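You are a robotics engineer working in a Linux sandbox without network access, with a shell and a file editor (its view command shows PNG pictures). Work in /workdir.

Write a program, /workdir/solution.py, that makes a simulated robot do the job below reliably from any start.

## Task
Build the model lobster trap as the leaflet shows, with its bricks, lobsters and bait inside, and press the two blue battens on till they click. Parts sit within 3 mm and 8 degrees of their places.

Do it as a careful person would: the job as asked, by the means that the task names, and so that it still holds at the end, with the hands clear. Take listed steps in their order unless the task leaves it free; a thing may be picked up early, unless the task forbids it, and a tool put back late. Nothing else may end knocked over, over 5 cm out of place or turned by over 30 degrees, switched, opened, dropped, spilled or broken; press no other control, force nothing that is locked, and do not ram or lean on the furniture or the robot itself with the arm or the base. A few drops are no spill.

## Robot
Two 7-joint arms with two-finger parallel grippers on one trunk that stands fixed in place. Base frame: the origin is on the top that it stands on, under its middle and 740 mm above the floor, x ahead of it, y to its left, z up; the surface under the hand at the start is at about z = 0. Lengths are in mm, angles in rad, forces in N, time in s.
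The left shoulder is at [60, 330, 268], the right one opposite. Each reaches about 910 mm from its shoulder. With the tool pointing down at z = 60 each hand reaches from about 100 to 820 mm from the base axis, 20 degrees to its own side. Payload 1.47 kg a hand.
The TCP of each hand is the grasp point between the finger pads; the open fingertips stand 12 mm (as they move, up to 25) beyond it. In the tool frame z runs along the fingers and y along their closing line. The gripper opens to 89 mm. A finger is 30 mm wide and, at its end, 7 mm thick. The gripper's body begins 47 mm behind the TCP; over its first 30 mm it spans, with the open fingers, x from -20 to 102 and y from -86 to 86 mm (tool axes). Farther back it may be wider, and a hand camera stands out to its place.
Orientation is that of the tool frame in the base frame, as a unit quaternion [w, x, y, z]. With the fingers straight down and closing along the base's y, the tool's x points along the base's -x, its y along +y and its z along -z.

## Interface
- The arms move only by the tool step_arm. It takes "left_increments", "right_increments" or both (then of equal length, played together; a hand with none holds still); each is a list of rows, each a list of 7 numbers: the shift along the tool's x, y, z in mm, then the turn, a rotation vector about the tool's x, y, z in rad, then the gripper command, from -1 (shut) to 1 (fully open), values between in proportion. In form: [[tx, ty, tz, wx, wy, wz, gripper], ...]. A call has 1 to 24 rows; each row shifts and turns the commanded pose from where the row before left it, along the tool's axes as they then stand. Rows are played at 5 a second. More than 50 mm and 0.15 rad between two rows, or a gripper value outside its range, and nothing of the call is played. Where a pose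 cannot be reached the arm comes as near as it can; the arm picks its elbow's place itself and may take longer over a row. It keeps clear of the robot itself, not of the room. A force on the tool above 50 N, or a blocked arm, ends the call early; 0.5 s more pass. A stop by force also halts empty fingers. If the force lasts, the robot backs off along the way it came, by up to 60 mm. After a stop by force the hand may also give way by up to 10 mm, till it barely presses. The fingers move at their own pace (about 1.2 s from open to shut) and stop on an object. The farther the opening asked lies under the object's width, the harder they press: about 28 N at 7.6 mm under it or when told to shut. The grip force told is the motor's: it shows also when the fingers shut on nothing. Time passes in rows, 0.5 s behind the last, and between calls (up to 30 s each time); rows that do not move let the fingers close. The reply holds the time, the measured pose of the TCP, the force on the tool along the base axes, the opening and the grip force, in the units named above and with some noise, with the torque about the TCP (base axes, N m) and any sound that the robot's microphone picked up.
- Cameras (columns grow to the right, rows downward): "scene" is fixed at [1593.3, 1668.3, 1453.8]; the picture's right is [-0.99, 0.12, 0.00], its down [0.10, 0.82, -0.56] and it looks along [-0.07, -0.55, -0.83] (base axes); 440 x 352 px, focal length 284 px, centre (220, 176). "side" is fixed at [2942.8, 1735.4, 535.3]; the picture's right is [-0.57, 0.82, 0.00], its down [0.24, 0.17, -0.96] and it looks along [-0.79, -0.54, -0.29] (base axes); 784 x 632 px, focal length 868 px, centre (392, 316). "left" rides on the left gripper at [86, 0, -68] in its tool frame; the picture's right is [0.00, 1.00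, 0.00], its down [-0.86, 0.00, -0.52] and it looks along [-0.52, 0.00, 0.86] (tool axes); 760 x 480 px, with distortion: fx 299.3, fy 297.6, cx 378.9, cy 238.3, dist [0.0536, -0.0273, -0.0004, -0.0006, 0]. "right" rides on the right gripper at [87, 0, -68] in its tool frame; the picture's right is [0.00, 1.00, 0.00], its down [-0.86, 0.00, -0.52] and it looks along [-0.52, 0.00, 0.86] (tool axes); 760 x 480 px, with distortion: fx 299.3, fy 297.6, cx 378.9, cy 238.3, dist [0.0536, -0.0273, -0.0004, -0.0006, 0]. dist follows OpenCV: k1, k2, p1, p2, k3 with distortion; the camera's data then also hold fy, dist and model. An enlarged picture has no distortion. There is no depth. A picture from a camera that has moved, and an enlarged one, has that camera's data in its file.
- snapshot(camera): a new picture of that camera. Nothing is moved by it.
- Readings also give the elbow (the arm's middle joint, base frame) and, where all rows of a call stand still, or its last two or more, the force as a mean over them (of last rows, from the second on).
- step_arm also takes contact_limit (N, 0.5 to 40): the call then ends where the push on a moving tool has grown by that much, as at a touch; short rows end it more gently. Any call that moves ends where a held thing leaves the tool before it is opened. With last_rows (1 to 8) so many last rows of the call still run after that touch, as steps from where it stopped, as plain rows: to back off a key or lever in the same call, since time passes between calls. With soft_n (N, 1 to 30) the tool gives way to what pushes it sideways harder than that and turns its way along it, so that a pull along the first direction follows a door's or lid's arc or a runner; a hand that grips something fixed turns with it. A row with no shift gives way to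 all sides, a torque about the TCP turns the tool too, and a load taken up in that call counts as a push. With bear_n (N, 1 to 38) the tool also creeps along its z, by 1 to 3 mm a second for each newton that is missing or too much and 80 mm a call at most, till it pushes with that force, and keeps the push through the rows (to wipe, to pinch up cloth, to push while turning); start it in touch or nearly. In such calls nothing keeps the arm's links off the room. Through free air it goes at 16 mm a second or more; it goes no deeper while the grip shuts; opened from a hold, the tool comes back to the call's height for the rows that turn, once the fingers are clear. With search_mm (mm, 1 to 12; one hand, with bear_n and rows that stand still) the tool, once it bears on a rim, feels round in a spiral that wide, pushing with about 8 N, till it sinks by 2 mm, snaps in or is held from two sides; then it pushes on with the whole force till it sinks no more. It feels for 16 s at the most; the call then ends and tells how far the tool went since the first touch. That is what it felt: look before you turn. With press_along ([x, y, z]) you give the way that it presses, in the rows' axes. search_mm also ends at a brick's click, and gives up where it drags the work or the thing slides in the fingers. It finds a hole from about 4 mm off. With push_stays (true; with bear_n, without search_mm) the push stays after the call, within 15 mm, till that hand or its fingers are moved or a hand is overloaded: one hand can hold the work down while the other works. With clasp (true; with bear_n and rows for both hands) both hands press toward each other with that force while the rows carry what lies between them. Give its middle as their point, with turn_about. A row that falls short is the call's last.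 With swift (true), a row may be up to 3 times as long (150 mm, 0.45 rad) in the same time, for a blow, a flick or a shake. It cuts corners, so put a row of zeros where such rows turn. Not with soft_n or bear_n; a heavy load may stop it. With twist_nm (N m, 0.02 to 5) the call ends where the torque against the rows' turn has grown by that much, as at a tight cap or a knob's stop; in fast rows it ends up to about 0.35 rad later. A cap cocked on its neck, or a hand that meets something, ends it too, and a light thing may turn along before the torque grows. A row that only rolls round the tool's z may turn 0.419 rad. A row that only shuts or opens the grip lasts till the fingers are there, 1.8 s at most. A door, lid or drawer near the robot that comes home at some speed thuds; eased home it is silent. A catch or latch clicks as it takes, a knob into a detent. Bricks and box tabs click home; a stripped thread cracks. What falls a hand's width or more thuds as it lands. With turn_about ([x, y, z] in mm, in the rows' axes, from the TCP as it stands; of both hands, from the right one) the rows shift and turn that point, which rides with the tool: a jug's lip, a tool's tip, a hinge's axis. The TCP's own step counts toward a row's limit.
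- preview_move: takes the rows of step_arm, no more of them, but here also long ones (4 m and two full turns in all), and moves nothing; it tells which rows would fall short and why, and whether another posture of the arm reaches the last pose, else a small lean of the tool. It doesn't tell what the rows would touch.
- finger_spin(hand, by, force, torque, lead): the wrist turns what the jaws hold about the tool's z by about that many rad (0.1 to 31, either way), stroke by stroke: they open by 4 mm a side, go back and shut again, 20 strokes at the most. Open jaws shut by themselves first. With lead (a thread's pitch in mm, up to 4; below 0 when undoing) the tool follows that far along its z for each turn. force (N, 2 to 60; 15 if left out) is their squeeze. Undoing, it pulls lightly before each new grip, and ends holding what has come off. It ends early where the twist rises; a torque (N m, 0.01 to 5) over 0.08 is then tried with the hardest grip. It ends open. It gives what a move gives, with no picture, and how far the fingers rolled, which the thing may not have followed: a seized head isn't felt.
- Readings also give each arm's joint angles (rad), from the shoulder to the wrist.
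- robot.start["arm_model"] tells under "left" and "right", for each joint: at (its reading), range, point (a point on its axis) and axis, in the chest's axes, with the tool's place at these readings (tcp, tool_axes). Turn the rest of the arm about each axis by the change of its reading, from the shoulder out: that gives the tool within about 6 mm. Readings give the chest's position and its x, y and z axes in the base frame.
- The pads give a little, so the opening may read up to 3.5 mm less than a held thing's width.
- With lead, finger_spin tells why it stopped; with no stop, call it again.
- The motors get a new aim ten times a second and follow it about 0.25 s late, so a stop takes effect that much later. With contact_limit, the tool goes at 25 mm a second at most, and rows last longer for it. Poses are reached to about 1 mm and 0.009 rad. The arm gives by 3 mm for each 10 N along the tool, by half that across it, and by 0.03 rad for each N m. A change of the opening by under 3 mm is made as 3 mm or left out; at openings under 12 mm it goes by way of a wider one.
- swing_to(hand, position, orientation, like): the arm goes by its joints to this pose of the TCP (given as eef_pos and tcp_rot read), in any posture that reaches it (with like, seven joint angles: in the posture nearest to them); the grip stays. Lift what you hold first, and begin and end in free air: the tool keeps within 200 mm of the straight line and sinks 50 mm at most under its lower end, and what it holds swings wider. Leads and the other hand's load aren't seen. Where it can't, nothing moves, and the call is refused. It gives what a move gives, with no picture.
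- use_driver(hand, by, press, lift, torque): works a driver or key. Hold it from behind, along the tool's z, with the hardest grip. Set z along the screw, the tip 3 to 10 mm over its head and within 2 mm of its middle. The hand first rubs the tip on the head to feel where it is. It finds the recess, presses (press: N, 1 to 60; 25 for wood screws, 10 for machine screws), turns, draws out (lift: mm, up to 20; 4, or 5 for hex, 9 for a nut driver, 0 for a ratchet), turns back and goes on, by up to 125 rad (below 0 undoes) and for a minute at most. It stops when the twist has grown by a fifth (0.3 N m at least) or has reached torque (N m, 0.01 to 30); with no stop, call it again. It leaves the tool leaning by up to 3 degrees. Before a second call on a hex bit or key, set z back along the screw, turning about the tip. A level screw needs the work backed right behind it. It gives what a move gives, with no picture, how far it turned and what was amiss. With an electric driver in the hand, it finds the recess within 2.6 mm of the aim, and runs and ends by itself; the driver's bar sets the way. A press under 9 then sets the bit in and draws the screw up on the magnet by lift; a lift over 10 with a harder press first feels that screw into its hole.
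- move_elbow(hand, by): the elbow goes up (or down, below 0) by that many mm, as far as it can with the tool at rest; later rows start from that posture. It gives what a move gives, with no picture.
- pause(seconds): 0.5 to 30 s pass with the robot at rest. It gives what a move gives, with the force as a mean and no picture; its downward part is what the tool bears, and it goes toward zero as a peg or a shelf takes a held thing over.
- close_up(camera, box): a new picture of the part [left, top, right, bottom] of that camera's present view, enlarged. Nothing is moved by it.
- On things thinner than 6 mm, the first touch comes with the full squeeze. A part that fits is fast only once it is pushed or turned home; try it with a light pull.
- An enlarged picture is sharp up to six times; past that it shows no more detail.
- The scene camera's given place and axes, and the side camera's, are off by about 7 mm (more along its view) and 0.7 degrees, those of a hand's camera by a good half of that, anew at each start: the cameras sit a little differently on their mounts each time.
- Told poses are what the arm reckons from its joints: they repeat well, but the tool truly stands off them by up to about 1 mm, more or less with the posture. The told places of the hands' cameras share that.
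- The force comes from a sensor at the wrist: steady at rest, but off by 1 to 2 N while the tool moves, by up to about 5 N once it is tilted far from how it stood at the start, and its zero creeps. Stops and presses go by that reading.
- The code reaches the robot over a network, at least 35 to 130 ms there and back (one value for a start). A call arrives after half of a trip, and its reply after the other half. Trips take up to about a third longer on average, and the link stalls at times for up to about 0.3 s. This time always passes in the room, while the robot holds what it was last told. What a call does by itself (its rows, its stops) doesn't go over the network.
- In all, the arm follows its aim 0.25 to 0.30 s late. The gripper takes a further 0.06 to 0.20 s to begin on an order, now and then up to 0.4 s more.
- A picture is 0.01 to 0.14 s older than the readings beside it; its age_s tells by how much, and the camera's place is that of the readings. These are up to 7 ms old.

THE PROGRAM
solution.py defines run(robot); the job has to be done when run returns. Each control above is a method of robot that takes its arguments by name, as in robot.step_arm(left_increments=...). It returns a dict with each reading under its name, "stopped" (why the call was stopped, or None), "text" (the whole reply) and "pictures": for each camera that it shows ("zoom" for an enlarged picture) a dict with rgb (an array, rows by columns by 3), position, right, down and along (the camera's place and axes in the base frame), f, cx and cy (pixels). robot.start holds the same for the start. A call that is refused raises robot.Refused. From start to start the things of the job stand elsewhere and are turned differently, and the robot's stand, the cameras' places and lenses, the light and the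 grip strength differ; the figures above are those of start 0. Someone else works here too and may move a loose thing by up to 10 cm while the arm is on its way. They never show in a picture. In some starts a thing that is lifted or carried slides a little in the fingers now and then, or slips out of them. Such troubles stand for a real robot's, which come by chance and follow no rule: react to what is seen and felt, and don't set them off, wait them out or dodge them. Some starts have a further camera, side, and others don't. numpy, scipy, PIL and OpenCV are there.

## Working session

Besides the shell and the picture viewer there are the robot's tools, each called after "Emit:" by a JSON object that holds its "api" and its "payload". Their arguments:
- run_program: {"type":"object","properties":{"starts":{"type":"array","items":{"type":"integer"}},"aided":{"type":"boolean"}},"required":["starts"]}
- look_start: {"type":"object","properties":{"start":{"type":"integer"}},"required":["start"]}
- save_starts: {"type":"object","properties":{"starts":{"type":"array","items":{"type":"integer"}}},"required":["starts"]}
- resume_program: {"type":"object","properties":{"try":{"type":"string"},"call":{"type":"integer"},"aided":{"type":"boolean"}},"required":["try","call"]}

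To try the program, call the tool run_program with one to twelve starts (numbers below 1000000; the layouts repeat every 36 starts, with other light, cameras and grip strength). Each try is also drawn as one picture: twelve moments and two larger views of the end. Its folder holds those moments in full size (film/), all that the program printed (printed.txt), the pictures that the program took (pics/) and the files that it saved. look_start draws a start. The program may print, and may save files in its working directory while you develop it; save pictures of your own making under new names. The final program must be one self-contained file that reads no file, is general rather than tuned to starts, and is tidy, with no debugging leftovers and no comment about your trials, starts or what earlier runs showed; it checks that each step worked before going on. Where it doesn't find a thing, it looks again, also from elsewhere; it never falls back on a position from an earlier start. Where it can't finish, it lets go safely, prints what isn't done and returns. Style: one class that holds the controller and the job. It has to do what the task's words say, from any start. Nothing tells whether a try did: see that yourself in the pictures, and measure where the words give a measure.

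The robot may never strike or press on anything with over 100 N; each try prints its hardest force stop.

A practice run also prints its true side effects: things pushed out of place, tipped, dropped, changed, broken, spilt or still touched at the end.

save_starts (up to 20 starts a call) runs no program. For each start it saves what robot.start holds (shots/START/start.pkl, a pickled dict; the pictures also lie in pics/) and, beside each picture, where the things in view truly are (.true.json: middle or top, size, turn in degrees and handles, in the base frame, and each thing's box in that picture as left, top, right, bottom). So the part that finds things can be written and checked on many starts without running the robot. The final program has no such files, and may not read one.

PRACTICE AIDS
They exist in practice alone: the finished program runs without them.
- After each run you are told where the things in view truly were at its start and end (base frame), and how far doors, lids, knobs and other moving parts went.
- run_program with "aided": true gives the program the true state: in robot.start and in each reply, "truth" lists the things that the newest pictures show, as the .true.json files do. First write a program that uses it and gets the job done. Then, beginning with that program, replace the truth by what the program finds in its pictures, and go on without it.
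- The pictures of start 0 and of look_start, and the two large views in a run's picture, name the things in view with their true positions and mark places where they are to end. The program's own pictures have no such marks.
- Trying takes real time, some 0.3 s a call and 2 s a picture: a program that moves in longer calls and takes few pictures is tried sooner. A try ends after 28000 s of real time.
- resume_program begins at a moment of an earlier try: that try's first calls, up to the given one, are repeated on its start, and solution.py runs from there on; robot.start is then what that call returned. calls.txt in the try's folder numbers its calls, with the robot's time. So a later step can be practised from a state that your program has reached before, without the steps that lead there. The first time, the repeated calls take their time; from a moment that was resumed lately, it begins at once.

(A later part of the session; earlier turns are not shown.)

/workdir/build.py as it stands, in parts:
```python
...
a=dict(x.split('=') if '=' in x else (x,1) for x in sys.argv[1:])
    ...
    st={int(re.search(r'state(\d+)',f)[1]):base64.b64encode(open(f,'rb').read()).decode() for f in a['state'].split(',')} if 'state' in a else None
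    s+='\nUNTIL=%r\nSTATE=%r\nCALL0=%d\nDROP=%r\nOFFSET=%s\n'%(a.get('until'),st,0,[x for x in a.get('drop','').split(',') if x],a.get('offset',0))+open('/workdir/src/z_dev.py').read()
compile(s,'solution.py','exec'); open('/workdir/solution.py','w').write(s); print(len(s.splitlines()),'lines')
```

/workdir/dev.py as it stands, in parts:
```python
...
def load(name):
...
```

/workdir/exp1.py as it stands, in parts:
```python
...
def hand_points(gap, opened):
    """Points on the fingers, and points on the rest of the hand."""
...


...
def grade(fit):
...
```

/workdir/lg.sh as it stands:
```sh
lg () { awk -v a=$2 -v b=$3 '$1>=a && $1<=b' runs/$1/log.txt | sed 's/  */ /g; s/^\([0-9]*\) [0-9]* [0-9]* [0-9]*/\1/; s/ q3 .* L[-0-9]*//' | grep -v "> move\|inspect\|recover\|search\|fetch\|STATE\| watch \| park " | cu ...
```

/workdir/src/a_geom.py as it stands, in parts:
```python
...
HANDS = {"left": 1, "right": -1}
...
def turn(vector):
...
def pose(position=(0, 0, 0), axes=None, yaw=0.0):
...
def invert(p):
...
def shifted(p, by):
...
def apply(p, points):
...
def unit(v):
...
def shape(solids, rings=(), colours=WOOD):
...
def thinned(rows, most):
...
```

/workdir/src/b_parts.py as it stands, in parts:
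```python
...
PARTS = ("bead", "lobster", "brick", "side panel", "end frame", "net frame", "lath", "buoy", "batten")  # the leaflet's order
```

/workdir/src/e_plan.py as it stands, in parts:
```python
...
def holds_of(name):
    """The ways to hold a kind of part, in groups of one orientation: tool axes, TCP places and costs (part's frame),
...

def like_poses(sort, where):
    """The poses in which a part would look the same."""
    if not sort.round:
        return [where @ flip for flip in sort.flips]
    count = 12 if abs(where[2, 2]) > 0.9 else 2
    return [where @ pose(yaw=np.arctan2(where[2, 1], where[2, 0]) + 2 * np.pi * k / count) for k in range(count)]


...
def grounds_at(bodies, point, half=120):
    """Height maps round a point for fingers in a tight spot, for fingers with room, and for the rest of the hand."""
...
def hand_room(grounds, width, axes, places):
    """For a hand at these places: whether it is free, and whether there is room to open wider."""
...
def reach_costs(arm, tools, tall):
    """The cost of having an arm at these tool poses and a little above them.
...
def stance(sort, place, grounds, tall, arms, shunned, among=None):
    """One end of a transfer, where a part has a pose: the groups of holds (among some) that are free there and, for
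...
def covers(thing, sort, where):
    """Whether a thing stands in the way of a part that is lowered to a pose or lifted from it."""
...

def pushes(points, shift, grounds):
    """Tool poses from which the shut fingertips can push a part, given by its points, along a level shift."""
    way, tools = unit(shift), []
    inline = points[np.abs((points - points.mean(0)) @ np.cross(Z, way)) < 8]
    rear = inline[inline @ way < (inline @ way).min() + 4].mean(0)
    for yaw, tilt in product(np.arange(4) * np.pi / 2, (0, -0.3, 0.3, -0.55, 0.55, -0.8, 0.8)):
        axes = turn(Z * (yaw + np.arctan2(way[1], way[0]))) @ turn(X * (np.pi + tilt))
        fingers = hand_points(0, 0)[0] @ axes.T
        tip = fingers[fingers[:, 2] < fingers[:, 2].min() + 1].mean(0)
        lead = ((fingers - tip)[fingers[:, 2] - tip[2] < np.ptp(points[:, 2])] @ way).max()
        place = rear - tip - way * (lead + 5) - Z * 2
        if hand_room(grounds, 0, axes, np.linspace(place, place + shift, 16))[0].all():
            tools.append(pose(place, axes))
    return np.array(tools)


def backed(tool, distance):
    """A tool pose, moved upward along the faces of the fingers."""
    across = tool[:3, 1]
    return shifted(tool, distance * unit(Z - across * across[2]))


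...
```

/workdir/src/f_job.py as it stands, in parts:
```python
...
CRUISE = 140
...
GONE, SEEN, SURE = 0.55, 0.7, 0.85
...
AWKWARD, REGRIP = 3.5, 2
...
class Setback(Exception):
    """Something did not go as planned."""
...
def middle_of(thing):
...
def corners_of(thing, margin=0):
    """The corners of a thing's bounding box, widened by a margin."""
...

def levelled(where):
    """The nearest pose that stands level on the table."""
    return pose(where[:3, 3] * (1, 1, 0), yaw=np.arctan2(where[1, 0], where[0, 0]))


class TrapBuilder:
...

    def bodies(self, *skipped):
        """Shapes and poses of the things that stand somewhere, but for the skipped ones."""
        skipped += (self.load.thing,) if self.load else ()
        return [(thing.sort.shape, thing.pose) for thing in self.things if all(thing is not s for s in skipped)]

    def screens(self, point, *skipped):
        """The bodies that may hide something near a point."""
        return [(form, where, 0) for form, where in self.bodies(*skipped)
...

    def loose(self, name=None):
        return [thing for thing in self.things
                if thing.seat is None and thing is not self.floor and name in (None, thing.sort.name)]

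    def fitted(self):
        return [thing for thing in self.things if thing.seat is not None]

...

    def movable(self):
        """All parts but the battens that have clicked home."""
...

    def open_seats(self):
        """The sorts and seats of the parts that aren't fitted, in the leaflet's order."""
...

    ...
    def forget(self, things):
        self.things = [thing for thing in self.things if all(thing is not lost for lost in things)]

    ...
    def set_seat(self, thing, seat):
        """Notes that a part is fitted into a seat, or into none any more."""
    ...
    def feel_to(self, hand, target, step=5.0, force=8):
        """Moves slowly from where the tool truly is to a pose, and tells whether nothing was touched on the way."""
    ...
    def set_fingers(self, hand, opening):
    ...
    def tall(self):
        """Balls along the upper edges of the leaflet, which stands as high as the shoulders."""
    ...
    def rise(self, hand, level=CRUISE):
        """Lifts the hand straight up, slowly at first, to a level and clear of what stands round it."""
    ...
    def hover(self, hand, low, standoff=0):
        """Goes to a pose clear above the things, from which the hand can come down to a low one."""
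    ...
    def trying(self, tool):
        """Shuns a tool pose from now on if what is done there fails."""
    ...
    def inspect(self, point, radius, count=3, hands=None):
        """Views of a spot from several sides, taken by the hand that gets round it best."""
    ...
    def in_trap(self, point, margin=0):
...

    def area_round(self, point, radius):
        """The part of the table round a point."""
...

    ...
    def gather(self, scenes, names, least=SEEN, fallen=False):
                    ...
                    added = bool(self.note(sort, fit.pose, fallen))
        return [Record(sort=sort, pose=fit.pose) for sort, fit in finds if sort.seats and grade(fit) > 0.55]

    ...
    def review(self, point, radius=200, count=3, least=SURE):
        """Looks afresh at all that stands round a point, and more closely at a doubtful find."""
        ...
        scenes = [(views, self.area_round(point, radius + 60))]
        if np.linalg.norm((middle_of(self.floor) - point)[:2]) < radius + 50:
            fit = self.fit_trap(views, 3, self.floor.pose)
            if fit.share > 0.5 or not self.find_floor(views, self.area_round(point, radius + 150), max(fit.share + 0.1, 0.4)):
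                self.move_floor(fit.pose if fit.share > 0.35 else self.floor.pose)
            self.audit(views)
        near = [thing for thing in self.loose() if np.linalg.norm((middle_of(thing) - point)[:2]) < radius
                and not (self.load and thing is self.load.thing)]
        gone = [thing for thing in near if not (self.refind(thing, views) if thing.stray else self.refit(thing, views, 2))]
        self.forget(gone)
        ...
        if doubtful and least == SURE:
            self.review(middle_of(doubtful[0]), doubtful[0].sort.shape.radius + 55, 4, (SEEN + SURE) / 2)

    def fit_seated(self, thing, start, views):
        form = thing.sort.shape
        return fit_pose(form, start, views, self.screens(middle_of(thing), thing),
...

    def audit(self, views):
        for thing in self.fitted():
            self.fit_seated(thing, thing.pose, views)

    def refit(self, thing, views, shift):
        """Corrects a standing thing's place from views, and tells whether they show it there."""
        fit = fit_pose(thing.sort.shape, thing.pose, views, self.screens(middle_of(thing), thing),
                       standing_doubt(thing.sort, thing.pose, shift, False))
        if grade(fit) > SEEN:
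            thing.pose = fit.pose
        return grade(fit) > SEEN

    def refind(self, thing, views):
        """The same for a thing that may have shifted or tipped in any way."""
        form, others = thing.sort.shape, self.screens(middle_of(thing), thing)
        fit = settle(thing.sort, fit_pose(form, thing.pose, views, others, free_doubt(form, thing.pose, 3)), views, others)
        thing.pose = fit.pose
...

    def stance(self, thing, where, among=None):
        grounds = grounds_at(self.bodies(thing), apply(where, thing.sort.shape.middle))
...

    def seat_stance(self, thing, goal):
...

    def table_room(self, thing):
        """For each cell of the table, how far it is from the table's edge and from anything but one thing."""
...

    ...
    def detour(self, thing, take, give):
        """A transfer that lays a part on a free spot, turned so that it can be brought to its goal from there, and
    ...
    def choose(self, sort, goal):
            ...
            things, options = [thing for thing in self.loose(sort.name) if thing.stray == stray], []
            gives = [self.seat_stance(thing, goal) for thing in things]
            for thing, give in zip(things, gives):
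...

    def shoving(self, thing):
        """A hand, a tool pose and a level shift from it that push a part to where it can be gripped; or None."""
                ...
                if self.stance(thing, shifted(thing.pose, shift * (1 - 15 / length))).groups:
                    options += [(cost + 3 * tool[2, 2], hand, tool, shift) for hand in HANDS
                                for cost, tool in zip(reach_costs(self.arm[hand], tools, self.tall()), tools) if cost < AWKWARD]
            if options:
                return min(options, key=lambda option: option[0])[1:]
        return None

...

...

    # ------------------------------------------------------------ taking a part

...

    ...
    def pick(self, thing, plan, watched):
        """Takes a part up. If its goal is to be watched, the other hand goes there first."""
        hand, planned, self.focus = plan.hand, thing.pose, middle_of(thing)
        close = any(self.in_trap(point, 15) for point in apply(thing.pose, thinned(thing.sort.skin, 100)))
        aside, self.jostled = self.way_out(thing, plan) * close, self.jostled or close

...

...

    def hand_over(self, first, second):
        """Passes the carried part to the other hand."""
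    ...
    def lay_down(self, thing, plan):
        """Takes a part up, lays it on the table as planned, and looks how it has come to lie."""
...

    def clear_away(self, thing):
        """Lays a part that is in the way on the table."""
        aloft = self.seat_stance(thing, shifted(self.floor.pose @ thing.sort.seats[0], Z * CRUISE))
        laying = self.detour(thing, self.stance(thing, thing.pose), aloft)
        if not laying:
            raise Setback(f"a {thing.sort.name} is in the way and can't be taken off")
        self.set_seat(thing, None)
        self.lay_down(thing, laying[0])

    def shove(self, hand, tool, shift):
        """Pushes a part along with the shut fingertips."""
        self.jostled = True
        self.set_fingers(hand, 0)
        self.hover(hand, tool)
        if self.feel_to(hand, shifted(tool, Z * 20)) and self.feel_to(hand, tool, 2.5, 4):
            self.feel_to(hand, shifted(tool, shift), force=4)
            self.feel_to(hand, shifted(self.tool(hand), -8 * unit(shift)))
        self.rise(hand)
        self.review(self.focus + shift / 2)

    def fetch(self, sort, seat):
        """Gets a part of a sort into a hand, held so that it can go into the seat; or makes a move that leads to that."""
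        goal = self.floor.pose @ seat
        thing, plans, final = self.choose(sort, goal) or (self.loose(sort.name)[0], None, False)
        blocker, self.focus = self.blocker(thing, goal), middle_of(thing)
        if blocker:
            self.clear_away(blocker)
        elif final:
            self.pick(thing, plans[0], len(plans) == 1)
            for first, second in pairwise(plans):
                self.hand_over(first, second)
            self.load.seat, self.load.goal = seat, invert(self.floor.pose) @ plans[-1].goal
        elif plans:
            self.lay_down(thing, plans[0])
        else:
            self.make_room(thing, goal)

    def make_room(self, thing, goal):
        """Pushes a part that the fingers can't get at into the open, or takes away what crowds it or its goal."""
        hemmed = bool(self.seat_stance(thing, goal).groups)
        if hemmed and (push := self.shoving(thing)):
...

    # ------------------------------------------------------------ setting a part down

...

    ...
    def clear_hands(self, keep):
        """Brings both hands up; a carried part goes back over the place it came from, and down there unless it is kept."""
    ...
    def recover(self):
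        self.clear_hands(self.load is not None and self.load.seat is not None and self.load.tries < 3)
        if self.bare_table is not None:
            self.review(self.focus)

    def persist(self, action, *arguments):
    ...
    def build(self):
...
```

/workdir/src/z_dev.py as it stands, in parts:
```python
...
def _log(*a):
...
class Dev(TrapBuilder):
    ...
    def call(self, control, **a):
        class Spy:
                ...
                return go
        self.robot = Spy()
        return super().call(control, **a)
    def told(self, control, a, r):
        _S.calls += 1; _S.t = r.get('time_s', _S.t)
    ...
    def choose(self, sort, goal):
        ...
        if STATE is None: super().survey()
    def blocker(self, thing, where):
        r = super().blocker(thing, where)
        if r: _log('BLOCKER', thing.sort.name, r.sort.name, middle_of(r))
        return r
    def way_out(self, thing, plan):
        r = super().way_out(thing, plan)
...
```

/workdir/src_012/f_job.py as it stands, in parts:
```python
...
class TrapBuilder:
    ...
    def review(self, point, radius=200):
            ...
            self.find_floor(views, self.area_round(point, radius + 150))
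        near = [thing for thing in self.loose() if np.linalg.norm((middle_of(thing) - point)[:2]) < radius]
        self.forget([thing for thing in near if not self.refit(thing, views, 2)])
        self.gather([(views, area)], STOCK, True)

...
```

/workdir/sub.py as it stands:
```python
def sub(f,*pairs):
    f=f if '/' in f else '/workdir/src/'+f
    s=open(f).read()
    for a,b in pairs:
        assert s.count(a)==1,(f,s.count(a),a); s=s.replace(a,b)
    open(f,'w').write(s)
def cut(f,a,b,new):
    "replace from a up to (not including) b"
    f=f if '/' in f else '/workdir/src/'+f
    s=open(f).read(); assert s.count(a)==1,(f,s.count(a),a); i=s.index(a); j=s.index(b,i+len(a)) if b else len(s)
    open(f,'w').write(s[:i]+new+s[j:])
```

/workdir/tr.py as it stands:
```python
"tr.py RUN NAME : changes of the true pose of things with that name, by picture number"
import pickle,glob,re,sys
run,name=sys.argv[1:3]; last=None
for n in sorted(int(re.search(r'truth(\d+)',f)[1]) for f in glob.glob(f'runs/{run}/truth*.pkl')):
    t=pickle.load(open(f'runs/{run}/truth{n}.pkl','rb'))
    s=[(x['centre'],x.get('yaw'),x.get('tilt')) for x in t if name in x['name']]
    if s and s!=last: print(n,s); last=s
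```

```bash
cd /workdir && . ./lg.sh; lg 029_start41 547 563 200; python tr.py 025_start41 lath | tail -4;  python tr.py 025_start41 buoy | tail -3; lg 029_start41 746 758 200
```

```text
547 press 
548 > step r 1 [446. -27.4 257.9] e [-0.1 0.5 -0.6] F [-0.7 -0.1 0.8] g 0.0 
549 > step r 10 [519.6 -91.3 164.3] e [-0.3 0.5 -0. ] F [-0.4 -0.3 0.3] g 0.0 
550 > step r 3 8 [519.6 -92. 151.6] e [-0.3 -0.2 0.2] F [-0.3 -0.2 0.5] g 0.0 
551 > step r 10 6 [519.4 -91.4 148. ] e [ -0.1 0.4 -15.2] F [-0.3 -0.6 0.6] g 0.0 stopped in row 6 (right hand): TOUCH
552 > step r 2 [519.4 -91.5 147.9] e [-0. 0.1 -2.9] F [-2.7 -0.1 6.5] g 0.0 
553 > step r 2 [519.6 -91.2 147.9] e [-0.3 0.6 -5.9] F [-3.2 -0.7 10.9] g 0.0 
554 > step r 2 [519.8 -90.7 147.8] e [-0.6 1.5 -8.8] F [-4.9 -1.1 15.8] g 0.0 
555 > step r 2 [519.9 -90.4 147.8] e [ -0.9 2.4 -11.8] F [-6.7 -0.5 20.2] g 0.0 
556 > step r 2 [519.9 -90.1 147.9] e [ -1.1 3.4 -14.9] F [-9. -1.5 25.5] g 0.0 
557 > step r 2 [519.9 -89.9 147.9] e [ -1.4 4.5 -17.9] F [-10. -1.5 30. ] g 0.0 
558 > step r 2 [520. -90. 147.8] e [ -1.7 5.4 -20.8] F [-10.7 -1.2 34.6] g 0.0 
559 > step r 2 [520. -90. 147.8] e [ -2. 6.4 -23.8] F [-13.4 -1.2 40. ] g 0.0 
560 > step r 7 [520. -90.7 157.4] e [-0. -0.7 0.4] F [-0.5 -0.4 0.3] g 0.0 
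561 > step r 3 [520.2 -90.6 163.9] e [-0.2 -0.6 0.5] F [-0.6 -0.2 0. ] g 0.0 
561 SETBACK the batten doesn't click
562 > step l 2 [380.2 520.3 378.6] e [0. 0. 0.] F [ 0.4 0.1 -1.5] g 0.0 
563 > step r 2 [520. -90.6 165.1] e [ 0.1 0. -0.6] F [-0.4 -0.1 -0.1] g 0.0 
563 review [519.26 -91.82 117.59]
176 [([478.0, 31.0, 115.0], -92.0, 4), ([551.0, 28.0, 115.0], -92.0, 4), ([586.0, 27.0, 115.0], 88.0, 4), ([514.0, 30.0, 115.0], -92.0, 4)]
179 [([480.0, 31.0, 115.0], -92.0, 4), ([552.0, 29.0, 115.0], -92.0, 4), ([588.0, 28.0, 115.0], 88.0, 4), ([516.0, 30.0, 115.0], -92.0, 4)]
182 [([482.0, 30.0, 115.0], -91.0, 4), ([554.0, 29.0, 115.0], -91.0, 4), ([590.0, 27.0, 115.0], 89.0, 4), ([518.0, 29.0, 115.0], -91.0, 4)]
185 [([482.0, 32.0, 115.0], -91.0, 4), ([554.0, 30.0, 115.0], -91.0, 4), ([590.0, 29.0, 115.0], 89.0, 4), ([518.0, 31.0, 115.0], -91.0, 4)]
179 [([533.0, -5.0, 129.0], -173.0, 94)]
182 [([535.0, -6.0, 129.0], -173.0, 94)]
185 [([536.0, -4.0, 129.0], -173.0, 94)]
746 #129 trap [56] sh 0.51 ti 0.84 n 594 d [ 0.47 -0.76 -0.12] deg [-0.01 0. -0.02]
746 #130 trap [55] sh 0.42 ti 0.91 n 469 d [-1.23 0.91 0.14] deg [ 0.01 -0.06 0.21]
746 #131 batten [55, 56] sh 0.78 ti 0.98 n 429 d [-0.62 0.3 1.68] deg [-0.17 0.19 -0.03]
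746 press 
747 > step r 1 [517.5 -88. 164.6] e [0. 0. 0.3] F [-0.1 0. 0.4] g 0.0 
748 > step r 6 [518.2 -87.6 164.7] e [ 0.4 -0.4 -0.4] F [-0.5 -0.1 0.4] g 0.0 
749 > step r 3 8 [517.6 -87.9 152. ] e [-0.2 -0.1 0.9] F [-0.1 -0.4 0.7] g 0.0 
750 > step r 10 6 [518.5 -88.4 148.8] e [ 0.7 0.3 -14.9] F [-0.7 -0.6 1.4] g 0.0 stopped in row 6 (right hand): TOUCH
751 > step r 2 [518.3 -88.4 148.7] e [ 0.2 0.2 -2.9] F [-0.6 -0.6 5.2] g 0.0 
752 > step r 2 [518.2 -87.2 148.5] e [ 0.3 -0.8 -5.7] F [-2.3 -1.4 10.1] g 0.0 
753 > step r 2 [518.3 -87.4 148.4] e [ 0.5 -1.1 -8.6] F [-3.1 -1.7 14.5] g 0.0 
754 > step r 2 [518.6 -86.6 148.5] e [ 1. -2.2 -11.7] F [-4.6 -2.7 19.6] g 0.0 
755 > step r 2 [518.8 -86.8 148.4] e [ 1.6 -2.8 -14.6] F [-6.3 -2.8 23.8] g 0.0 
756 > step r 2 [518.9 -88.4 148.1] e [ 2.2 -1.8 -17.3] F [-7.6 -5.1 28.6] g 0.0 heard: snap
757 > step r 6 [518.3 -88.2 157.2] e [-0.6 -0.2 0.9] F [ 0. -0.3 0.1] g 0.0 
758 > step r 3 [518. -88.1 164.3] e [-0.9 -0.2 0. ] F [ 0. -0.1 0.1] g 0.0 
758 DONE batten
758 review [524.89 26.5 23. ]
```

```bash
cd /workdir && . ./lg.sh; lg 030_start42 565 720 140 | grep -v "> step\|^[0-9]* #\|audit\|> swin\|release" | head -70; lg 030_start42 565 574 200 | grep "> step"
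```

```text
565 plan none
565 make_room [677.28 61.07 112. ]
565 shoving 
565 shove left [626.55 172.68 27.22] [-99.91 4.29 0. ]
570 review [497.36 164.65 4.9 ]
576 review [563.13 50.83 23. ]
585 plan none
585 make_room [677.55 61.51 112. ]
585 shoving 
585 shove left [625.83 174.12 26.75] [-99.96 2.73 0. ]
591 review [496.8 164.08 5.35]
597 review [563.05 50.77 23. ]
606 plan none
606 make_room [677.45 61.53 112. ]
606 shoving 
606 BLOCKER batten buoy [562.96 50.76 137. ]
606 clear_away 
606 detour 
606 lay_down 
606 pick False
615 set_down [277.25 532.75 15. ]
617 swing left [251.2 558.8 358.91] 0.0
624 review [252.99 557.92 14.59] 139.749371855331
632 review [562.96 50.76 23. ]
638 plan left 2.34 30 40 [252.02 557.22 14.57] z [ 0.5 -0.5 -0.71] to [562.93 50.91 137. ] z [-0.29 -0.64 -0.71] True
638 pick True
640 swing left [250.73 558.54 356.44] 0.0
651 insert
659 lower [568.35 63.65 139.83] False
663 confirm left [ 0. 0. 102.]
665 DONE buoy
665 plan none
665 make_room [677.16 60.96 112. ]
665 shoving 
665 BLOCKER end frame lath [567.63 -3.42 106. ]
665 BLOCKER end frame lath [567.63 -3.42 106. ]
665 BLOCKER net frame buoy [562.65 50.35 137. ]
665 clear_away 
665 detour 
665 SETBACK a side panel is in the way and can't be taken off
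667 review [546.7 161.56 4.29]
675 plan none
675 make_room [677.47 61.71 112. ]
675 shoving 
675 shove left [625.19 176.15 27.45] [-100. -0.29 0. ]
682 review [496.51 162.21 5.16]
688 review [562.95 50.91 23. ]
696 plan none
696 make_room [677.38 61.58 112. ]
696 shoving 
696 shove left [599.66 172.06 27.99] [-99.77 6.73 0. ]
702 review [490.29 166.05 5.83]
708 review [562.99 50.97 23. ]
717 plan none
717 make_room [677.45 61.67 112. ]
717 shoving 
717 shove left [599.38 170.95 26.56] [-99.75 7. 0. ]
566 > step l 1 [452.4 39.7 163.8] e [ 0.1 -0.2 0.2] F [ 0.1 -0.3 -0.9] g 0.0 hardest press of base, trunk or arm so far: 55 N | stops so far: 3
567 > step l 16 [626.9 172.6 165.6] e [ 0.4 0.7 -1. ] F [-0.1 -0.4 -0.6] g 0.0 hardest press of base, trunk or arm so far: 55 N | stops so far: 3
568 > step l 24 8 [626.8 172.5 47.9] e [ 0.3 0.5 -0.5] F [-0.2 0.1 -0.7] g 0.0 hardest press of base, trunk or arm so far: 55 N | stops so far: 3
569 > step l 9 4 [627.5 172.3 29.4] e [ 1. 1.4 -1.7] F [-0.1 -0.3 -0.1] g 0.0 hardest press of base, trunk or arm so far: 55 N | stops so far: 3 | stopped in row 9 (left hand): TOUCH
570 > step l 12 [626.2 173.6 164.6] e [-1.4 -1. -0.8] F [ 0.3 0.1 -0.4] g 0.0 hardest press of base, trunk or arm so far: 55 N | stops so far: 3
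571 > step l 23 [425.7 103.4 256.7] e [ 0.1 -0.9 0.6] F [ 0.1 -0.1 -0.5] g 88.8 hardest press of base, trunk or arm so far: 55 N | stops so far: 3
573 > step l 21 [586.5 131.9 257.4] e [0.9 0.3 0. ] F [-0.1 -0.4 -0.5] g 88.8 hardest press of base, trunk or arm so far: 55 N | stops so far: 3
```

```bash
cd /workdir && . ./lg.sh; python tr.py 025_start41 lath | grep -n "115.0" | head -1 | cut -c1-60; grep -c . runs/025_start41/log.txt; grep " #.*\[1[01][0-9]" runs/025_start41/log.txt | sed 's/  */ /g' | awk '{print $1,$5,$6,$7,$8,$9}' | tail -12 | tr '\n' ';'; echo; lg 025_start41 497 538 110 | grep "step" | awk 'NR%2==0' | head -30; lg 030_start42 565 1600 100 | grep -A5 "shove " | grep "shove\|step l [0-9]* 4" | head -40
```

```text
17:164 [([472.0, 26.0, 115.0], -93.0, 4), ([544.0, 22.0, 115
1365
320 #160 lath [112] sh 0.98;329 #161 trap [114] sh 0.84;329 #162 trap [113] sh 0.75;329 #163 lath [113, 114] sh;329 #164 lath [113, 114] sh;332 #165 trap [115, 116] sh;332 #166 lath [115, 116] sh;332 #167 lath [115, 116] sh;338 #168 trap [118] sh 0.83;338 #169 trap [117] sh 0.74;338 #170 lath [117, 118] sh;343 #171 lath [119] sh 0.98;
498 > step l 2 [518.4 -90.9 147.6] e [ 0.6 2.5 -18.1] F [-5.9 3.4 22.5] g 0.0 
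500 > step l 2 [518.7 -92.2 147.8] e [ 1. 3.7 -24.3] F [-7.3 4. 29.9] g 0.0 
502 > step l 2 [518.9 -93.8 147.7] e [ 1.3 5.3 -30.2] F [-9.4 4.7 37.7] g 0.0 
504 > step l 9 [518.4 -94.5 157.5] e [-0.4 -1. 0.5] F [ 0.4 -0.1 -1.8] g 0.0 
506 > step l 6 [552.6 -89.8 164.4] e [-0.9 -0.5 -0.1] F [ 0.5 -0.1 -1.6] g 0.0 
508 > step l 10 6 [554.3 -91.4 147.4] e [ 0.9 1. -13.9] F [ 0.6 0.1 -1.2] g 0.0 stopped in row 7 (left hand): 
510 > step l 2 [554. -91.5 147.4] e [-0.3 0.1 -6. ] F [-1.6 1.4 6.2] g 0.0 
512 > step l 2 [554.1 -92.8 147.3] e [ -0.1 1.4 -11.9] F [-4.3 3. 14.2] g 0.0 
514 > step l 2 [554.2 -93.8 147.6] e [ 0. 2.4 -18.2] F [-5.5 3.7 21.3] g 0.0 
516 > step l 2 [554.3 -95.3 147.5] e [ 0.2 3.9 -24.1] F [-8.9 4.3 28.8] g 0.0 
518 > step l 2 [554.3 -97.5 147.7] e [ 0.4 6.1 -30.3] F [-9.8 4. 35.7] g 0.0 
520 > step l 2 [554.3 -99.1 147.7] e [ 0.5 7.7 -36.3] F [-11.6 4. 42.4] g 0.0 
522 > step l 3 [553.9 -98.7 164.5] e [-0.4 -0.4 -0.2] F [ 0.5 0.1 -1.8] g 0.0 
524 > step l 3 8 [481.3 -85.8 152.4] e [-0.3 0. 0.1] F [ 0.4 0. -1.7] g 0.0 
526 > step l 2 [481.5 -86.9 148.2] e [-0.1 0.6 -3.1] F [-0.7 0.6 3.1] g 0.0 
528 > step l 2 [481.7 -88.1 148.1] e [ 0.2 1.8 -9. ] F [-3.3 2.2 11.3] g 0.0 
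530 > step l 2 [482.9 -89.4 148.3] e [ 1.5 3.1 -15.2] F [-3.5 1.9 18.4] g 0.0 
532 > step l 2 [482.8 -90.7 147.9] e [ 1.5 4.4 -20.8] F [-6.1 3.3 26.7] g 0.0 
534 > step l 2 [482.5 -93.1 148. ] e [ 1.3 6.8 -26.9] F [-8.7 3.7 34.5] g 0.0 
536 > step l 2 [482.3 -95.8 147.7] e [ 1.3 9.6 -32.6] F [-11.4 3.8 42.3] g 0.0 
538 > step l 3 [482.3 -95.7 164.5] e [-0. -0.1 -0.1] F [ 0.4 -0.3 -1.7] g 0.0 
565 shove left [626.55 172.68 27.22] [-99.91 4.29 0. ]
569 > step l 9 4 [627.5 172.3 29.4] e [ 1. 1.4 -1.7] F [-0.1 -0.3 -0.1] g 0.0 hardest press of base,
585 shove left [625.83 174.12 26.75] [-99.96 2.73 0. ]
590 > step l 8 4 [625.9 174. 29.1] e [ 0.1 1.3 -1.9] F [ 0. -0.4 -0.5] g 0.0 hardest press of base, 
675 shove left [625.19 176.15 27.45] [-100. -0.29 0. ]
679 > step l 8 4 [625.7 174.7 29.5] e [ 0.5 2.3 -1. ] F [-0.4 -1.5 3.3] g 0.0 hardest press of base,
680 > step l 21 4 [618.9 176.6 28. ] e [93.7 -0.1 -0.7] F [-0.5 -0.5 -0.9] g 0.0 hardest press of ba
696 shove left [599.66 172.06 27.99] [-99.77 6.73 0. ]
701 > step l 9 4 [600.2 171.8 33.1] e [ 0.6 2.9 -4.2] F [-0.2 -0.4 -0.2] g 0.0 hardest press of base
717 shove left [599.38 170.95 26.56] [-99.75 7. 0. ]
722 > step l 8 4 [599.1 170.8 33.2] e [-0.3 3.6 -5.6] F [-0.1 -0.5 -0.1] g 0.0 hardest press of base
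738 shove left [599.91 171.95 28.1 ] [-99.76 6.88 0. ]
743 > step l 9 4 [601.5 172.2 33.2] e [ 1.6 2.4 -4.5] F [ 0.1 -0.4 -0.4] g 0.0 hardest press of base
759 shove left [599.33 170.86 26.33] [-99.75 7.04 0. ]
764 > step l 9 4 [600.2 170.1 32.8] e [ 0.9 4. -5.1] F [ 0.1 -0.5 0.1] g 0.0 hardest press of base, 
780 shove left [599.84 171.86 28.21] [-99.76 6.93 0. ]
785 > step l 9 4 [600.5 171.8 33. ] e [ 0.7 2.5 -4.1] F [ 0.2 -0.5 -0.8] g 0.0 hardest press of base
801 shove left [599.89 171.42 27.98] [-99.73 7.36 0. ]
806 > step l 9 4 [600.3 170.9 33.1] e [ 0.4 3.1 -4.1] F [ 0.6 -0.9 -0.5] g 0.0 hardest press of base
822 shove left [600.06 171.51 27.87] [-99.71 7.6 0. ]
827 > step l 9 4 [600.3 171.2 33.1] e [ 0.3 3. -4.3] F [ 0.4 -0.6 -0.1] g 0.0 hardest press of base,
843 shove left [600.01 170.47 26.69] [-99.7 7.76 0. ]
847 > step l 8 4 [600.6 170.5 33. ] e [ 0.6 3.2 -5.4] F [ 0.8 -0.3 1.1] g 0.0 hardest press of base,
931 shove left [600.61 171.47 27.37] [-99.7 7.75 0. ]
935 > step l 9 4 [601.3 170.8 32.9] e [ 0.7 3.4 -4.4] F [0.5 0. 0.4] g 0.0 hardest press of base, tr
951 shove left [600.28 171.57 28.86] [-99.7 7.72 0. ]
955 > step l 9 4 [600.4 171.9 33.2] e [ 0.1 2. -3.9] F [ 0.3 0. -0.7] g 0.0 hardest press of base, t
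971 shove left [600.09 171.9 29.56] [-129.62 9.97 0. ]
975 > step l 8 4 [601.7 171.6 33.1] e [ 1.6 2. -2.9] F [-0.4 -0.4 -0.1] g 0.0 hardest press of base,
991 shove left [600.27 170.23 26.68] [-99.68 8.04 0. ]
995 > step l 9 4 [600. 169.8 32.8] e [-0.2 3.6 -5. ] F [ 0.4 0. -0.4] g 0.0 hardest press of base, t
1011 shove left [600.74 170.43 26.94] [-99.67 8.17 0. ]
1015 > step l 9 4 [600.9 170.4 33.1] e [ 0.2 3.2 -5.2] F [ 0.4 0. -0.7] g 0.0 hardest press of base,
1031 shove left [600.21 171.78 29.76] [-129.57 10.54 0. ]
1035 > step l 9 4 [600.2 172.1 33.1] e [-0. 1.5 -3. ] F [ 0.1 -0.2 -0.5] g 0.0 hardest press of base
1051 shove left [600.12 171.79 29.9 ] [-129.58 10.48 0. ]
1055 > step l 9 4 [601. 172. 33.] e [ 0.9 1.4 -2.8] F [-0.3 -0.5 -0.1] g 0.0 hardest press of base, 
1071 shove left [601.06 170.95 28.05] [-99.66 8.29 0. ]
1075 > step l 9 4 [601.1 171.5 33.2] e [-0. 2.2 -4.7] F [ 0.1 0.3 -0.6] g 0.0 hardest press of base,
1091 shove left [600.61 171.54 30.22] [-129.55 10.83 0. ]
```

```bash
cd /workdir && python - <<'E'
from sub import *
cut('e_plan.py','def pushes(','def backed(','''def pushes(points, shift, grounds):
    """Tool poses from which the shut fingertips can push a part, given by its points, along a level shift."""
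    heading, tools = turn(Z * np.arctan2(shift[1], shift[0])), []
    points = points @ heading
    middle = points.mean(0)
    for yaw, tilt in product(np.arange(4) * np.pi / 2, (0, -0.3, 0.3, -0.55, 0.55, -0.8, 0.8)):
        axes = turn(Z * yaw) @ turn(X * (np.pi + tilt))
        fingers = hand_points(0, 0)[0] @ axes.T
        place = middle - Z * 2 - fingers[fingers[:, 2] < fingers[:, 2].min() + 4].mean(0) * (1, 1, 0) - Z * fingers[:, 2].min()
        tips = (fingers + place)[fingers[:, 2] + place[2] < points[:, 2].max() + 2]
        ahead = points[(tips[:, 1].min() - 3 < points[:, 1]) & (points[:, 1] < tips[:, 1].max() + 3)]
        place = heading @ (place + X * (ahead[:, 0].min() - tips[:, 0].max() - 5))
        if hand_room(grounds, 0, heading @ axes, np.linspace(place, place + shift, 16))[0].all():
            tools.append(pose(place, heading @ axes))
    return np.array(tools)


''')
cut('f_job.py','    def stance(self','    def table_room(','''    def stance(self, thing, where, among=None, gone=()):
        grounds = grounds_at(self.bodies(thing, *gone), apply(where, thing.sort.shape.middle))
        return stance(thing.sort, where, grounds, self.tall(), self.arm, self.shunned, among)

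''')
sub('e_plan.py',('def like_poses(','''def firm_holds(sort):
    return {g for g, group in enumerate(holds_of(sort.name)) if group.firm}


def like_poses('''))
cut('f_job.py','    def blocker(','    # ------------------------------------------------------------ taking','''    def lying_over(self, thing, where, gone=()):
        """The parts that would be in the way of a thing that is lowered to a pose or lifted from it."""
        height = apply(where, thing.sort.shape.middle)[2]
        return [each for each in self.all_but(thing, *gone) if each.sort.seats and covers(each, thing.sort, where)
                and (each.seat is None or corners_of(each)[:, 2].min() > height)]

    def hindrances(self, thing, where, among=None):
        """The parts to take off, in their order, before the fingers can get at a thing in a pose; None if that won't do."""
        point, gone = apply(where, thing.sort.shape.middle), []

        def free(part, place, holds=None):
            return not self.lying_over(part, place, gone) and self.stance(part, place, holds, gone).groups

        def distance(part):
            return np.linalg.norm((apply(part.pose, part.sort.skin) - point)[:, :2], axis=1).min()

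        while not free(thing, where, among):
            over = self.lying_over(thing, where, gone)
            beside = [each for each in self.all_but(thing, *gone) if each.sort.seats and distance(each) < 90
                      and corners_of(each)[:, 2].max() > point[2] + (30 if each.seat is not None else 0)]
            near = (over or sorted(beside, key=distance))
            near += [top for each in near for top in self.lying_over(each, each.pose, gone)]
            found = next((each for each in near if not clicked_home(each) and free(each, each.pose)), None)
            if not found:
                return None
            gone.append(found)
        return gone

''')
cut('f_job.py','    def clear_away(','    # ------------------------------------------------------------ setting','''    def clear_away(self, thing):
        """Lays a part that is in the way, or hard to get at, on the table."""
        aloft = self.stance(thing, shifted(self.floor.pose @ thing.sort.seats[0], Z * CRUISE), firm_holds(thing.sort))
        laying = self.detour(thing, self.stance(thing, thing.pose), aloft)
        if not laying:
            raise Setback(f"a {thing.sort.name} is in the way and can't be taken off")
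        self.set_seat(thing, None)
        self.lay_down(thing, laying[0])

    def shove(self, hand, tool, shift):
        """Pushes a part along with the shut fingertips."""
        self.jostled = True
        with self.trying(tool):
            self.set_fingers(hand, 0)
            self.hover(hand, tool)
            if not (self.feel_to(hand, shifted(tool, Z * 20)) and self.feel_to(hand, tool, 2.5, 5)):
                raise Setback("the fingertips don't get down behind a part")
        if not self.feel_to(hand, shifted(tool, shift), force=5):
            self.shunned.append(tool)
        self.feel_to(hand, shifted(self.tool(hand), -8 * unit(shift)))
        self.rise(hand)
        self.review(self.focus + shift / 2)

    def make_room(self, thing, goal):
        """Takes away what crowds a part's goal; or gets the part, which the fingers can't get at, into the open."""
        parts = self.hindrances(thing, goal, firm_holds(thing.sort))
        if parts == []:
            if push := self.shoving(thing):
                return self.shove(*push)
            parts = self.hindrances(thing, thing.pose)
            parts = parts and parts + [thing]
        if not parts:
            raise Setback(f"the fingers can't get at the {thing.sort.name} or its seat")
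        for each in parts:
            self.clear_away(each)

    def fetch(self, sort, seat):
        """Gets a part of a sort into a hand, held so that it can go into the seat; or makes a move that leads to that."""
        goal = self.floor.pose @ seat
        thing, plans, final = self.choose(sort, goal) or (self.loose(sort.name)[0], None, False)
        self.focus = middle_of(thing)
        if not plans or self.lying_over(thing, goal):
            self.make_room(thing, goal)
        elif final:
            self.pick(thing, plans[0], len(plans) == 1)
            for first, second in pairwise(plans):
                self.hand_over(first, second)
            self.load.seat, self.load.goal = seat, invert(self.floor.pose) @ plans[-1].goal
        else:
            self.lay_down(thing, plans[0])

''')
cut('f_job.py','    def bodies(','    def screens(','''    def all_but(self, *skipped):
        return [thing for thing in self.things if all(thing is not each for each in skipped)]

    def bodies(self, *skipped):
        """Shapes and poses of the things that stand somewhere, but for the skipped ones."""
        return [(thing.sort.shape, thing.pose) for thing in self.all_but(*skipped, self.load and self.load.thing)]

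''')
cut('f_job.py','    def movable(','    def open_seats(','')
sub('f_job.py',("self.things = [thing for thing in self.things if all(thing is not lost for lost in things)]","self.things = self.all_but(*things)"),
("gives = [self.seat_stance(thing, goal) for thing in things]","gives = [self.stance(thing, goal, firm_holds(sort)) for thing in things]"),
("def levelled(where):",'''def clicked_home(thing):
    return thing.seat is not None and thing.sort.name == "batten"


def levelled(where):'''),
("""                    options += [(cost + 3 * tool[2, 2], hand, tool, shift) for hand in HANDS
                                for cost, tool in zip(reach_costs(self.arm[hand], tools, self.tall()), tools) if cost < AWKWARD]
""","""                    options += [(cost + 3 * tool[2, 2], hand, tool, shift) for hand in HANDS
                                for cost, tool in zip(reach_costs(self.arm[hand], tools, self.tall()), tools)
                                if cost < AWKWARD and not any(np.allclose(tool, failed, atol=5) for failed in self.shunned)]
"""))
sub('z_dev.py',("""    def blocker(self, thing, where):
        r = super().blocker(thing, where)
        if r: _log('BLOCKER', thing.sort.name, r.sort.name, middle_of(r))
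        return r
""","""    def hindrances(self, thing, *a):
        r = super().hindrances(thing, *a)
        _log('HINDRANCES', thing.sort.name, r and [(e.sort.name, middle_of(e)) for e in r])
        return r
"""),
("        self.robot = Spy()\n","        self.robot = Spy()\n        if _S.calls > LIMIT: _log('LIMIT'); raise KeyboardInterrupt\n"))
sub('./build.py',("OFFSET=%s\\n'","OFFSET=%s\\nLIMIT=%s\\n'"),("a.get('offset',0))","a.get('offset',0),a.get('limit',150 if st else 760))"))
E
grep -n "Record *=\|class Record" -A3 src/a_geom.py; python t_fetch.py 025_start42 534 565; python t_fetch.py 030_start42 717
```

```text
534 | batten | 2.0s | pick batten@[-94. 375.  24.] left c0.31 w16 tilt0 close0 out
565 | batten | 9.3s | shove left [ 84. 120.  28.] z[ 0.05 -0.52 -0.85] by [-130.    0.    0.]
717 | batten | 6.3s | shove left [ 76. 117.  28.] z[ 0.03 -0.52 -0.85] by [-100.    3.    0.]
```

```bash
cd /workdir && cat > aud.py <<'E'
import sys,re,numpy as np,collections,glob
D=collections.defaultdict(list)
for f in sum((glob.glob('runs/%s/log.txt'%a) for a in sys.argv[1:]),[]):
    on=None
    for l in open(f):
        m=re.match(r'(\d+) \d+ \d+ \d+ ( *)(.*)',l)
        if not m: continue
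        depth,t=len(m[2]),m[3]
        if t.startswith('audit'): on=depth; continue
        if on is not None and depth<=on: on=None
        if on is not None and t.startswith('#'):
            g=re.match(r'#(\d+) ([a-z ]+) \[.*?\] sh (\S+) ti (\S+) n (\d+) d \[(.*?)\] deg \[(.*?)\]',t)
            sh,ti=float(g[3]),float(g[4]); D[g[2]].append((sh+.4*min(ti,1.5*sh),sh,ti,int(g[5]),np.linalg.norm(np.array(g[6].split(),float)),np.linalg.norm(np.array(g[7].split(),float))))
np.set_printoptions(precision=2,suppress=True,linewidth=200)
for k,v in D.items():
    v=np.array(v); print('%-11s'%k,len(v),*['%s %s'%(n,np.percentile(v[:,i],[0,10,50,100])) for i,n in enumerate('gr sh ti n d deg'.split()) if n!='sh'])
E
python aud.py 030_start42; python aud.py 029_start41
```

```text
lath        328 gr [0.66 1.2  1.28 1.36] ti [0.77 0.93 0.99 1.  ] n [309.  404.7 774.  935. ] d [0.26 0.61 0.86 4.52] deg [0.01 0.15 0.63 1.72]
brick       164 gr [0.4  0.85 1.11 1.27] ti [0.27 0.78 0.89 1.  ] n [ 45.  54.  86. 125.] d [0.1  0.56 1.15 3.16] deg [0.33 0.56 1.38 5.64]
buoy        78 gr [0.94 1.   1.04 1.12] ti [0.97 1.   1.   1.  ] n [155.  192.8 223.  379. ] d [0.71 0.87 1.05 2.56] deg [0.1  0.19 0.3  1.25]
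lobster     164 gr [0.42 0.88 0.99 1.13] ti [0.38 0.79 0.91 1.  ] n [ 64.  142.3 207.5 336. ] d [0.83 1.1  1.43 2.66] deg [0.32 0.49 0.93 3.7 ]
end frame   164 gr [0.94 1.   1.12 1.23] ti [0.61 0.91 0.98 1.  ] n [135.  209.9 581.5 770. ] d [0.11 0.25 0.44 1.89] deg [0.06 0.12 0.37 2.05]
side panel  164 gr [1.06 1.12 1.2  1.31] ti [0.91 0.95 0.97 1.  ] n [ 496.  595. 1187. 1659.] d [0.03 0.17 0.36 2.85] deg [0.05 0.09 0.2  3.2 ]
batten      82 gr [1.09 1.11 1.15 1.24] ti [0.94 0.94 0.96 1.  ] n [367. 423. 438. 551.] d [0.24 0.35 0.46 0.88] deg [0.06 0.19 0.64 1.94]
bead        82 gr [0.83 1.   1.07 1.25] ti [0.72 0.81 0.93 0.98] n [ 61.   71.2  98.  108. ] d [0.16 0.27 0.55 1.16] deg [0.18 0.56 1.11 2.71]
net frame   82 gr [0.98 1.02 1.06 1.13] ti [0.84 0.9  0.92 0.96] n [432.  460.1 527.  691. ] d [0.25 0.34 0.48 1.03] deg [0.06 0.14 0.21 0.65]
brick       22 gr [0.36 0.86 1.01 1.18] ti [0.14 0.63 0.75 0.87] n [ 68.   70.   87.5 134. ] d [0.34 0.41 0.86 2.85] deg [0.2  0.39 1.49 6.58]
lath        44 gr [0.37 0.53 0.87 1.32] ti [0.58 0.66 0.94 1.  ] n [596.  734.4 804.  877. ] d [ 3.89  5.55  8.66 10.7 ] deg [0.59 1.85 3.7  4.32]
bead        11 gr [0.56 0.56 0.89 1.03] ti [0.5  0.5  0.93 0.96] n [ 97.  99. 100. 116.] d [0.66 0.78 0.88 1.1 ] deg [0.27 0.42 0.94 1.59]
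end frame   22 gr [0.59 0.61 0.89 1.12] ti [0.61 0.73 0.93 1.  ] n [441.  466.9 633.5 817. ] d [0.41 0.58 1.97 4.5 ] deg [0.13 0.18 0.86 4.8 ]
buoy        11 gr [0.38 0.38 0.45 0.51] ti [0.86 0.87 0.95 0.99] n [175. 376. 383. 397.] d [1.14 2.   3.02 4.53] deg [1.3  1.75 2.49 6.16]
lobster     22 gr [0.29 0.33 0.85 1.05] ti [0.36 0.39 0.76 0.94] n [151.  158.  238.5 321. ] d [0.08 0.28 0.5  3.21] deg [0.36 0.51 1.03 1.87]
side panel  22 gr [0.94 1.02 1.08 1.21] ti [0.86 0.92 0.95 0.99] n [ 971.  1003.5 1185.  1371. ] d [0.31 0.41 0.62 1.38] deg [0.04 0.07 0.12 0.24]
net frame   11 gr [0.62 0.64 0.78 0.92] ti [0.84 0.85 0.93 0.96] n [458. 595. 646. 669.] d [0.13 0.14 0.46 1.15] deg [0.13 0.15 0.27 1.13]
batten      7 gr [1.11 1.13 1.19 1.31] ti [0.89 0.9  0.98 1.  ] n [390.  390.6 399.  494. ] d [2.08 2.21 6.2  8.57] deg [0.71 0.77 1.65 2.95]
```

```bash
cd /workdir && python - <<'E'
from sub import *
cut('f_job.py','    def audit(','    def refit(','''    def audit(self, views):
        """Once nothing loose can lie on the trap: forgets the fitted parts that two looks don't show in their seats."""
        def sits(part, sights):
            fit = self.fit_seated(part, part.pose, sights)
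            return not sights or grade(fit) > GONE and np.linalg.norm(apply(fit.pose - part.pose, part.sort.shape.middle)) < 4

        if any(map(self.missing, PARTS)) or any(self.touches_trap(thing) for thing in self.loose() if thing.sort.seats):
            return
        for thing in self.fitted():
            if not (clicked_home(thing) or self.lying_over(thing, thing.pose) or sits(thing, views)
                    or sits(thing, self.inspect(middle_of(thing), thing.sort.shape.radius + 55, 4))):
                self.set_seat(thing, None)
                self.forget([thing])
        self.jostled = False

''')
cut('f_job.py','    def loose(','    def fitted(','''    def loose(self, name=None):
        """The things that are neither in the trap nor in a hand."""
        return [thing for thing in self.all_but(self.floor, self.load and self.load.thing)
                if thing.seat is None and name in (None, thing.sort.name)]

''')
sub('f_job.py',("""        if np.linalg.norm((middle_of(self.floor) - point)[:2]) < radius + 50:
""","""        shows_trap = np.linalg.norm((middle_of(self.floor) - point)[:2]) < radius + 50
        if shows_trap:
"""),
("""            self.audit(views)
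        near = [thing for thing in self.loose() if np.linalg.norm((middle_of(thing) - point)[:2]) < radius
                and not (self.load and thing is self.load.thing)]
""","""        near = [thing for thing in self.loose() if np.linalg.norm((middle_of(thing) - point)[:2]) < radius]
"""),
("""radius + 55, 4, (SEEN + SURE) / 2)
""","""radius + 55, 4, (SEEN + SURE) / 2)
        if self.jostled and least == SURE and self.in_trap(point):
            self.audit(views)
"""),
("""        shows_trap = np.linalg.norm((middle_of(self.floor) - point)[:2]) < radius + 50
        if shows_trap:
""","""        if np.linalg.norm((middle_of(self.floor) - point)[:2]) < radius + 50:
"""),
("""        close = any(self.in_trap(point, 15) for point in apply(thing.pose, thinned(thing.sort.skin, 100)))
""","""        close = self.touches_trap(thing)
"""),
("    def area_round(",'''    def touches_trap(self, thing):
        return any(self.in_trap(point, 15) for point in apply(thing.pose, thinned(thing.sort.skin, 100)))

    def area_round('''),
("""        self.clear_hands(self.load is not None and self.load.seat is not None and self.load.tries < 3)
        if self.bare_table is not None:
            self.review(self.focus)
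""","""        \"\"\"Clears the hands after a setback and looks at what has come of it.\"\"\"
        self.jostled = bool(self.fitted())
        self.clear_hands(self.load is not None and self.load.seat is not None and self.load.tries < 3)
        if self.bare_table is not None:
            self.review(self.focus)
        if self.load and self.load.seat is not self.open_seats()[0][1]:
            self.clear_hands(False)
"""),
("grade(fit) > 0.55]","grade(fit) > GONE]"))
E
grep -n "^def apply" -A4 src/a_geom.py; grep -n "loose(" src/f_job.py; python build.py state=runs/025_start42/state565.pkl,runs/025_start38/state461.pkl,runs/025_start40/state310.pkl limit=110
```

```text
43:def apply(p, points):
44-    return np.asarray(points, float) @ p[:3, :3].T + p[:3, 3]
45-
46-
47-def twisted(p, twist):
125:    def loose(self, name=None):
208:        points = np.vstack([apply(sheet.pose, sheet.sort.shape.edges[::5, :3]) for sheet in self.loose("leaflet")] + [Z * 1e4])
463:        self.forget(self.loose())
472:        scenes = [(self.inspect(middle_of(tray), 230), self.area_round(middle_of(tray), 340)) for tray in self.loose("tray")]
473:        self.forget(self.loose("tray"))
489:        near = [thing for thing in self.loose() if np.linalg.norm((middle_of(thing) - point)[:2]) < radius]
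513:        if any(map(self.missing, PARTS)) or any(self.touches_trap(thing) for thing in self.loose() if thing.sort.seats):
617:            things, options = [thing for thing in self.loose(sort.name) if thing.stray == stray], []
807:        thing, plans, final = self.choose(sort, goal) or (self.loose(sort.name)[0], None, False)
1007:            for (sort, seat), thing in product(self.open_seats(), self.loose()):
2551 lines
```

Emit:
{"api": "resume_program", "payload": {"try": "025_start42", "call": 565, "aided": true}}

```text
start 42: the program ran to its end; ended at 1442 s after 111 calls; force stops 0; side effects: none; picture: runs/031_start42/film.png
truly, at the start (base frame, mm): trap floor middle [563.0, 51.0, 23.0], turned 5.0 degrees; side panel middle [450.0, -249.0, 52.0], turned 88.0 degrees; side panel middle [400.0, -247.0, 52.0], turned 88.0 degrees; top lath middle [646.0, -255.0, 30.0], turned 88.0 degrees; top lath middle [600.0, -254.0, 30.0], turned 88.0 degrees; top lath middle [554.0, -252.0, 30.0], turned 88.0 degrees; top lath middle [508.0, -251.0, 30.0], turned 88.0 degrees; end frame middle [435.0, 265.0, 61.0], turned 90.0 degrees; end frame middle [435.0, 355.0, 61.0], turned 90.0 degrees; net frame middle [435.0, 310.0, 53.0], turned 90.0 degrees; ballast brick middle [560.0, 270.0, 27.0], turned 90.0 degrees; toy lobster middle [635.0, 290.0, 21.0], turned 90.0 degrees; ballast brick middle [566.0, 328.0, 27.0], turned -169.0 degrees; toy lobster middle [635.0, 400.0, 21.0], turned 90.0 degrees; bait bead middle [539.0, 455.0, 32.0], turned -131.0 degrees; model buoy middle [569.0, 577.0, 15.0], turned -1.0 degrees
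truly, at the end (base frame, mm): trap floor middle [563.0, 51.0, 23.0], turned 5.0 degrees; side panel middle [571.0, -28.0, 55.0], turned 5.0 degrees; side panel middle [556.0, 131.0, 55.0], turned 5.0 degrees; top lath middle [559.0, 105.0, 107.0], turned 5.0 degrees; top lath middle [562.0, 69.0, 107.0], turned -175.0 degrees; top lath middle [565.0, 33.0, 107.0], turned -175.0 degrees; top lath middle [569.0, -3.0, 107.0], turned -175.0 degrees; end frame middle [449.0, 40.0, 64.0], turned -175.0 degrees; end frame middle [678.0, 61.0, 64.0], turned -175.0 degrees; net frame middle [563.0, 51.0, 56.0], turned 6.0 degrees; ballast brick middle [502.0, 98.0, 15.0], turned 5.0 degrees; toy lobster middle [616.0, 92.0, 19.0], turned 5.0 degrees; ballast brick middle [511.0, -7.0, 15.0], turned 5.0 degrees; toy lobster middle [623.0, 20.0, 19.0], turned 5.0 degrees; bait bead middle [506.0, 46.0, 20.0], turned -107.0 degrees; model buoy middle [563.0, 51.0, 138.0], turned 164.0 degrees
```

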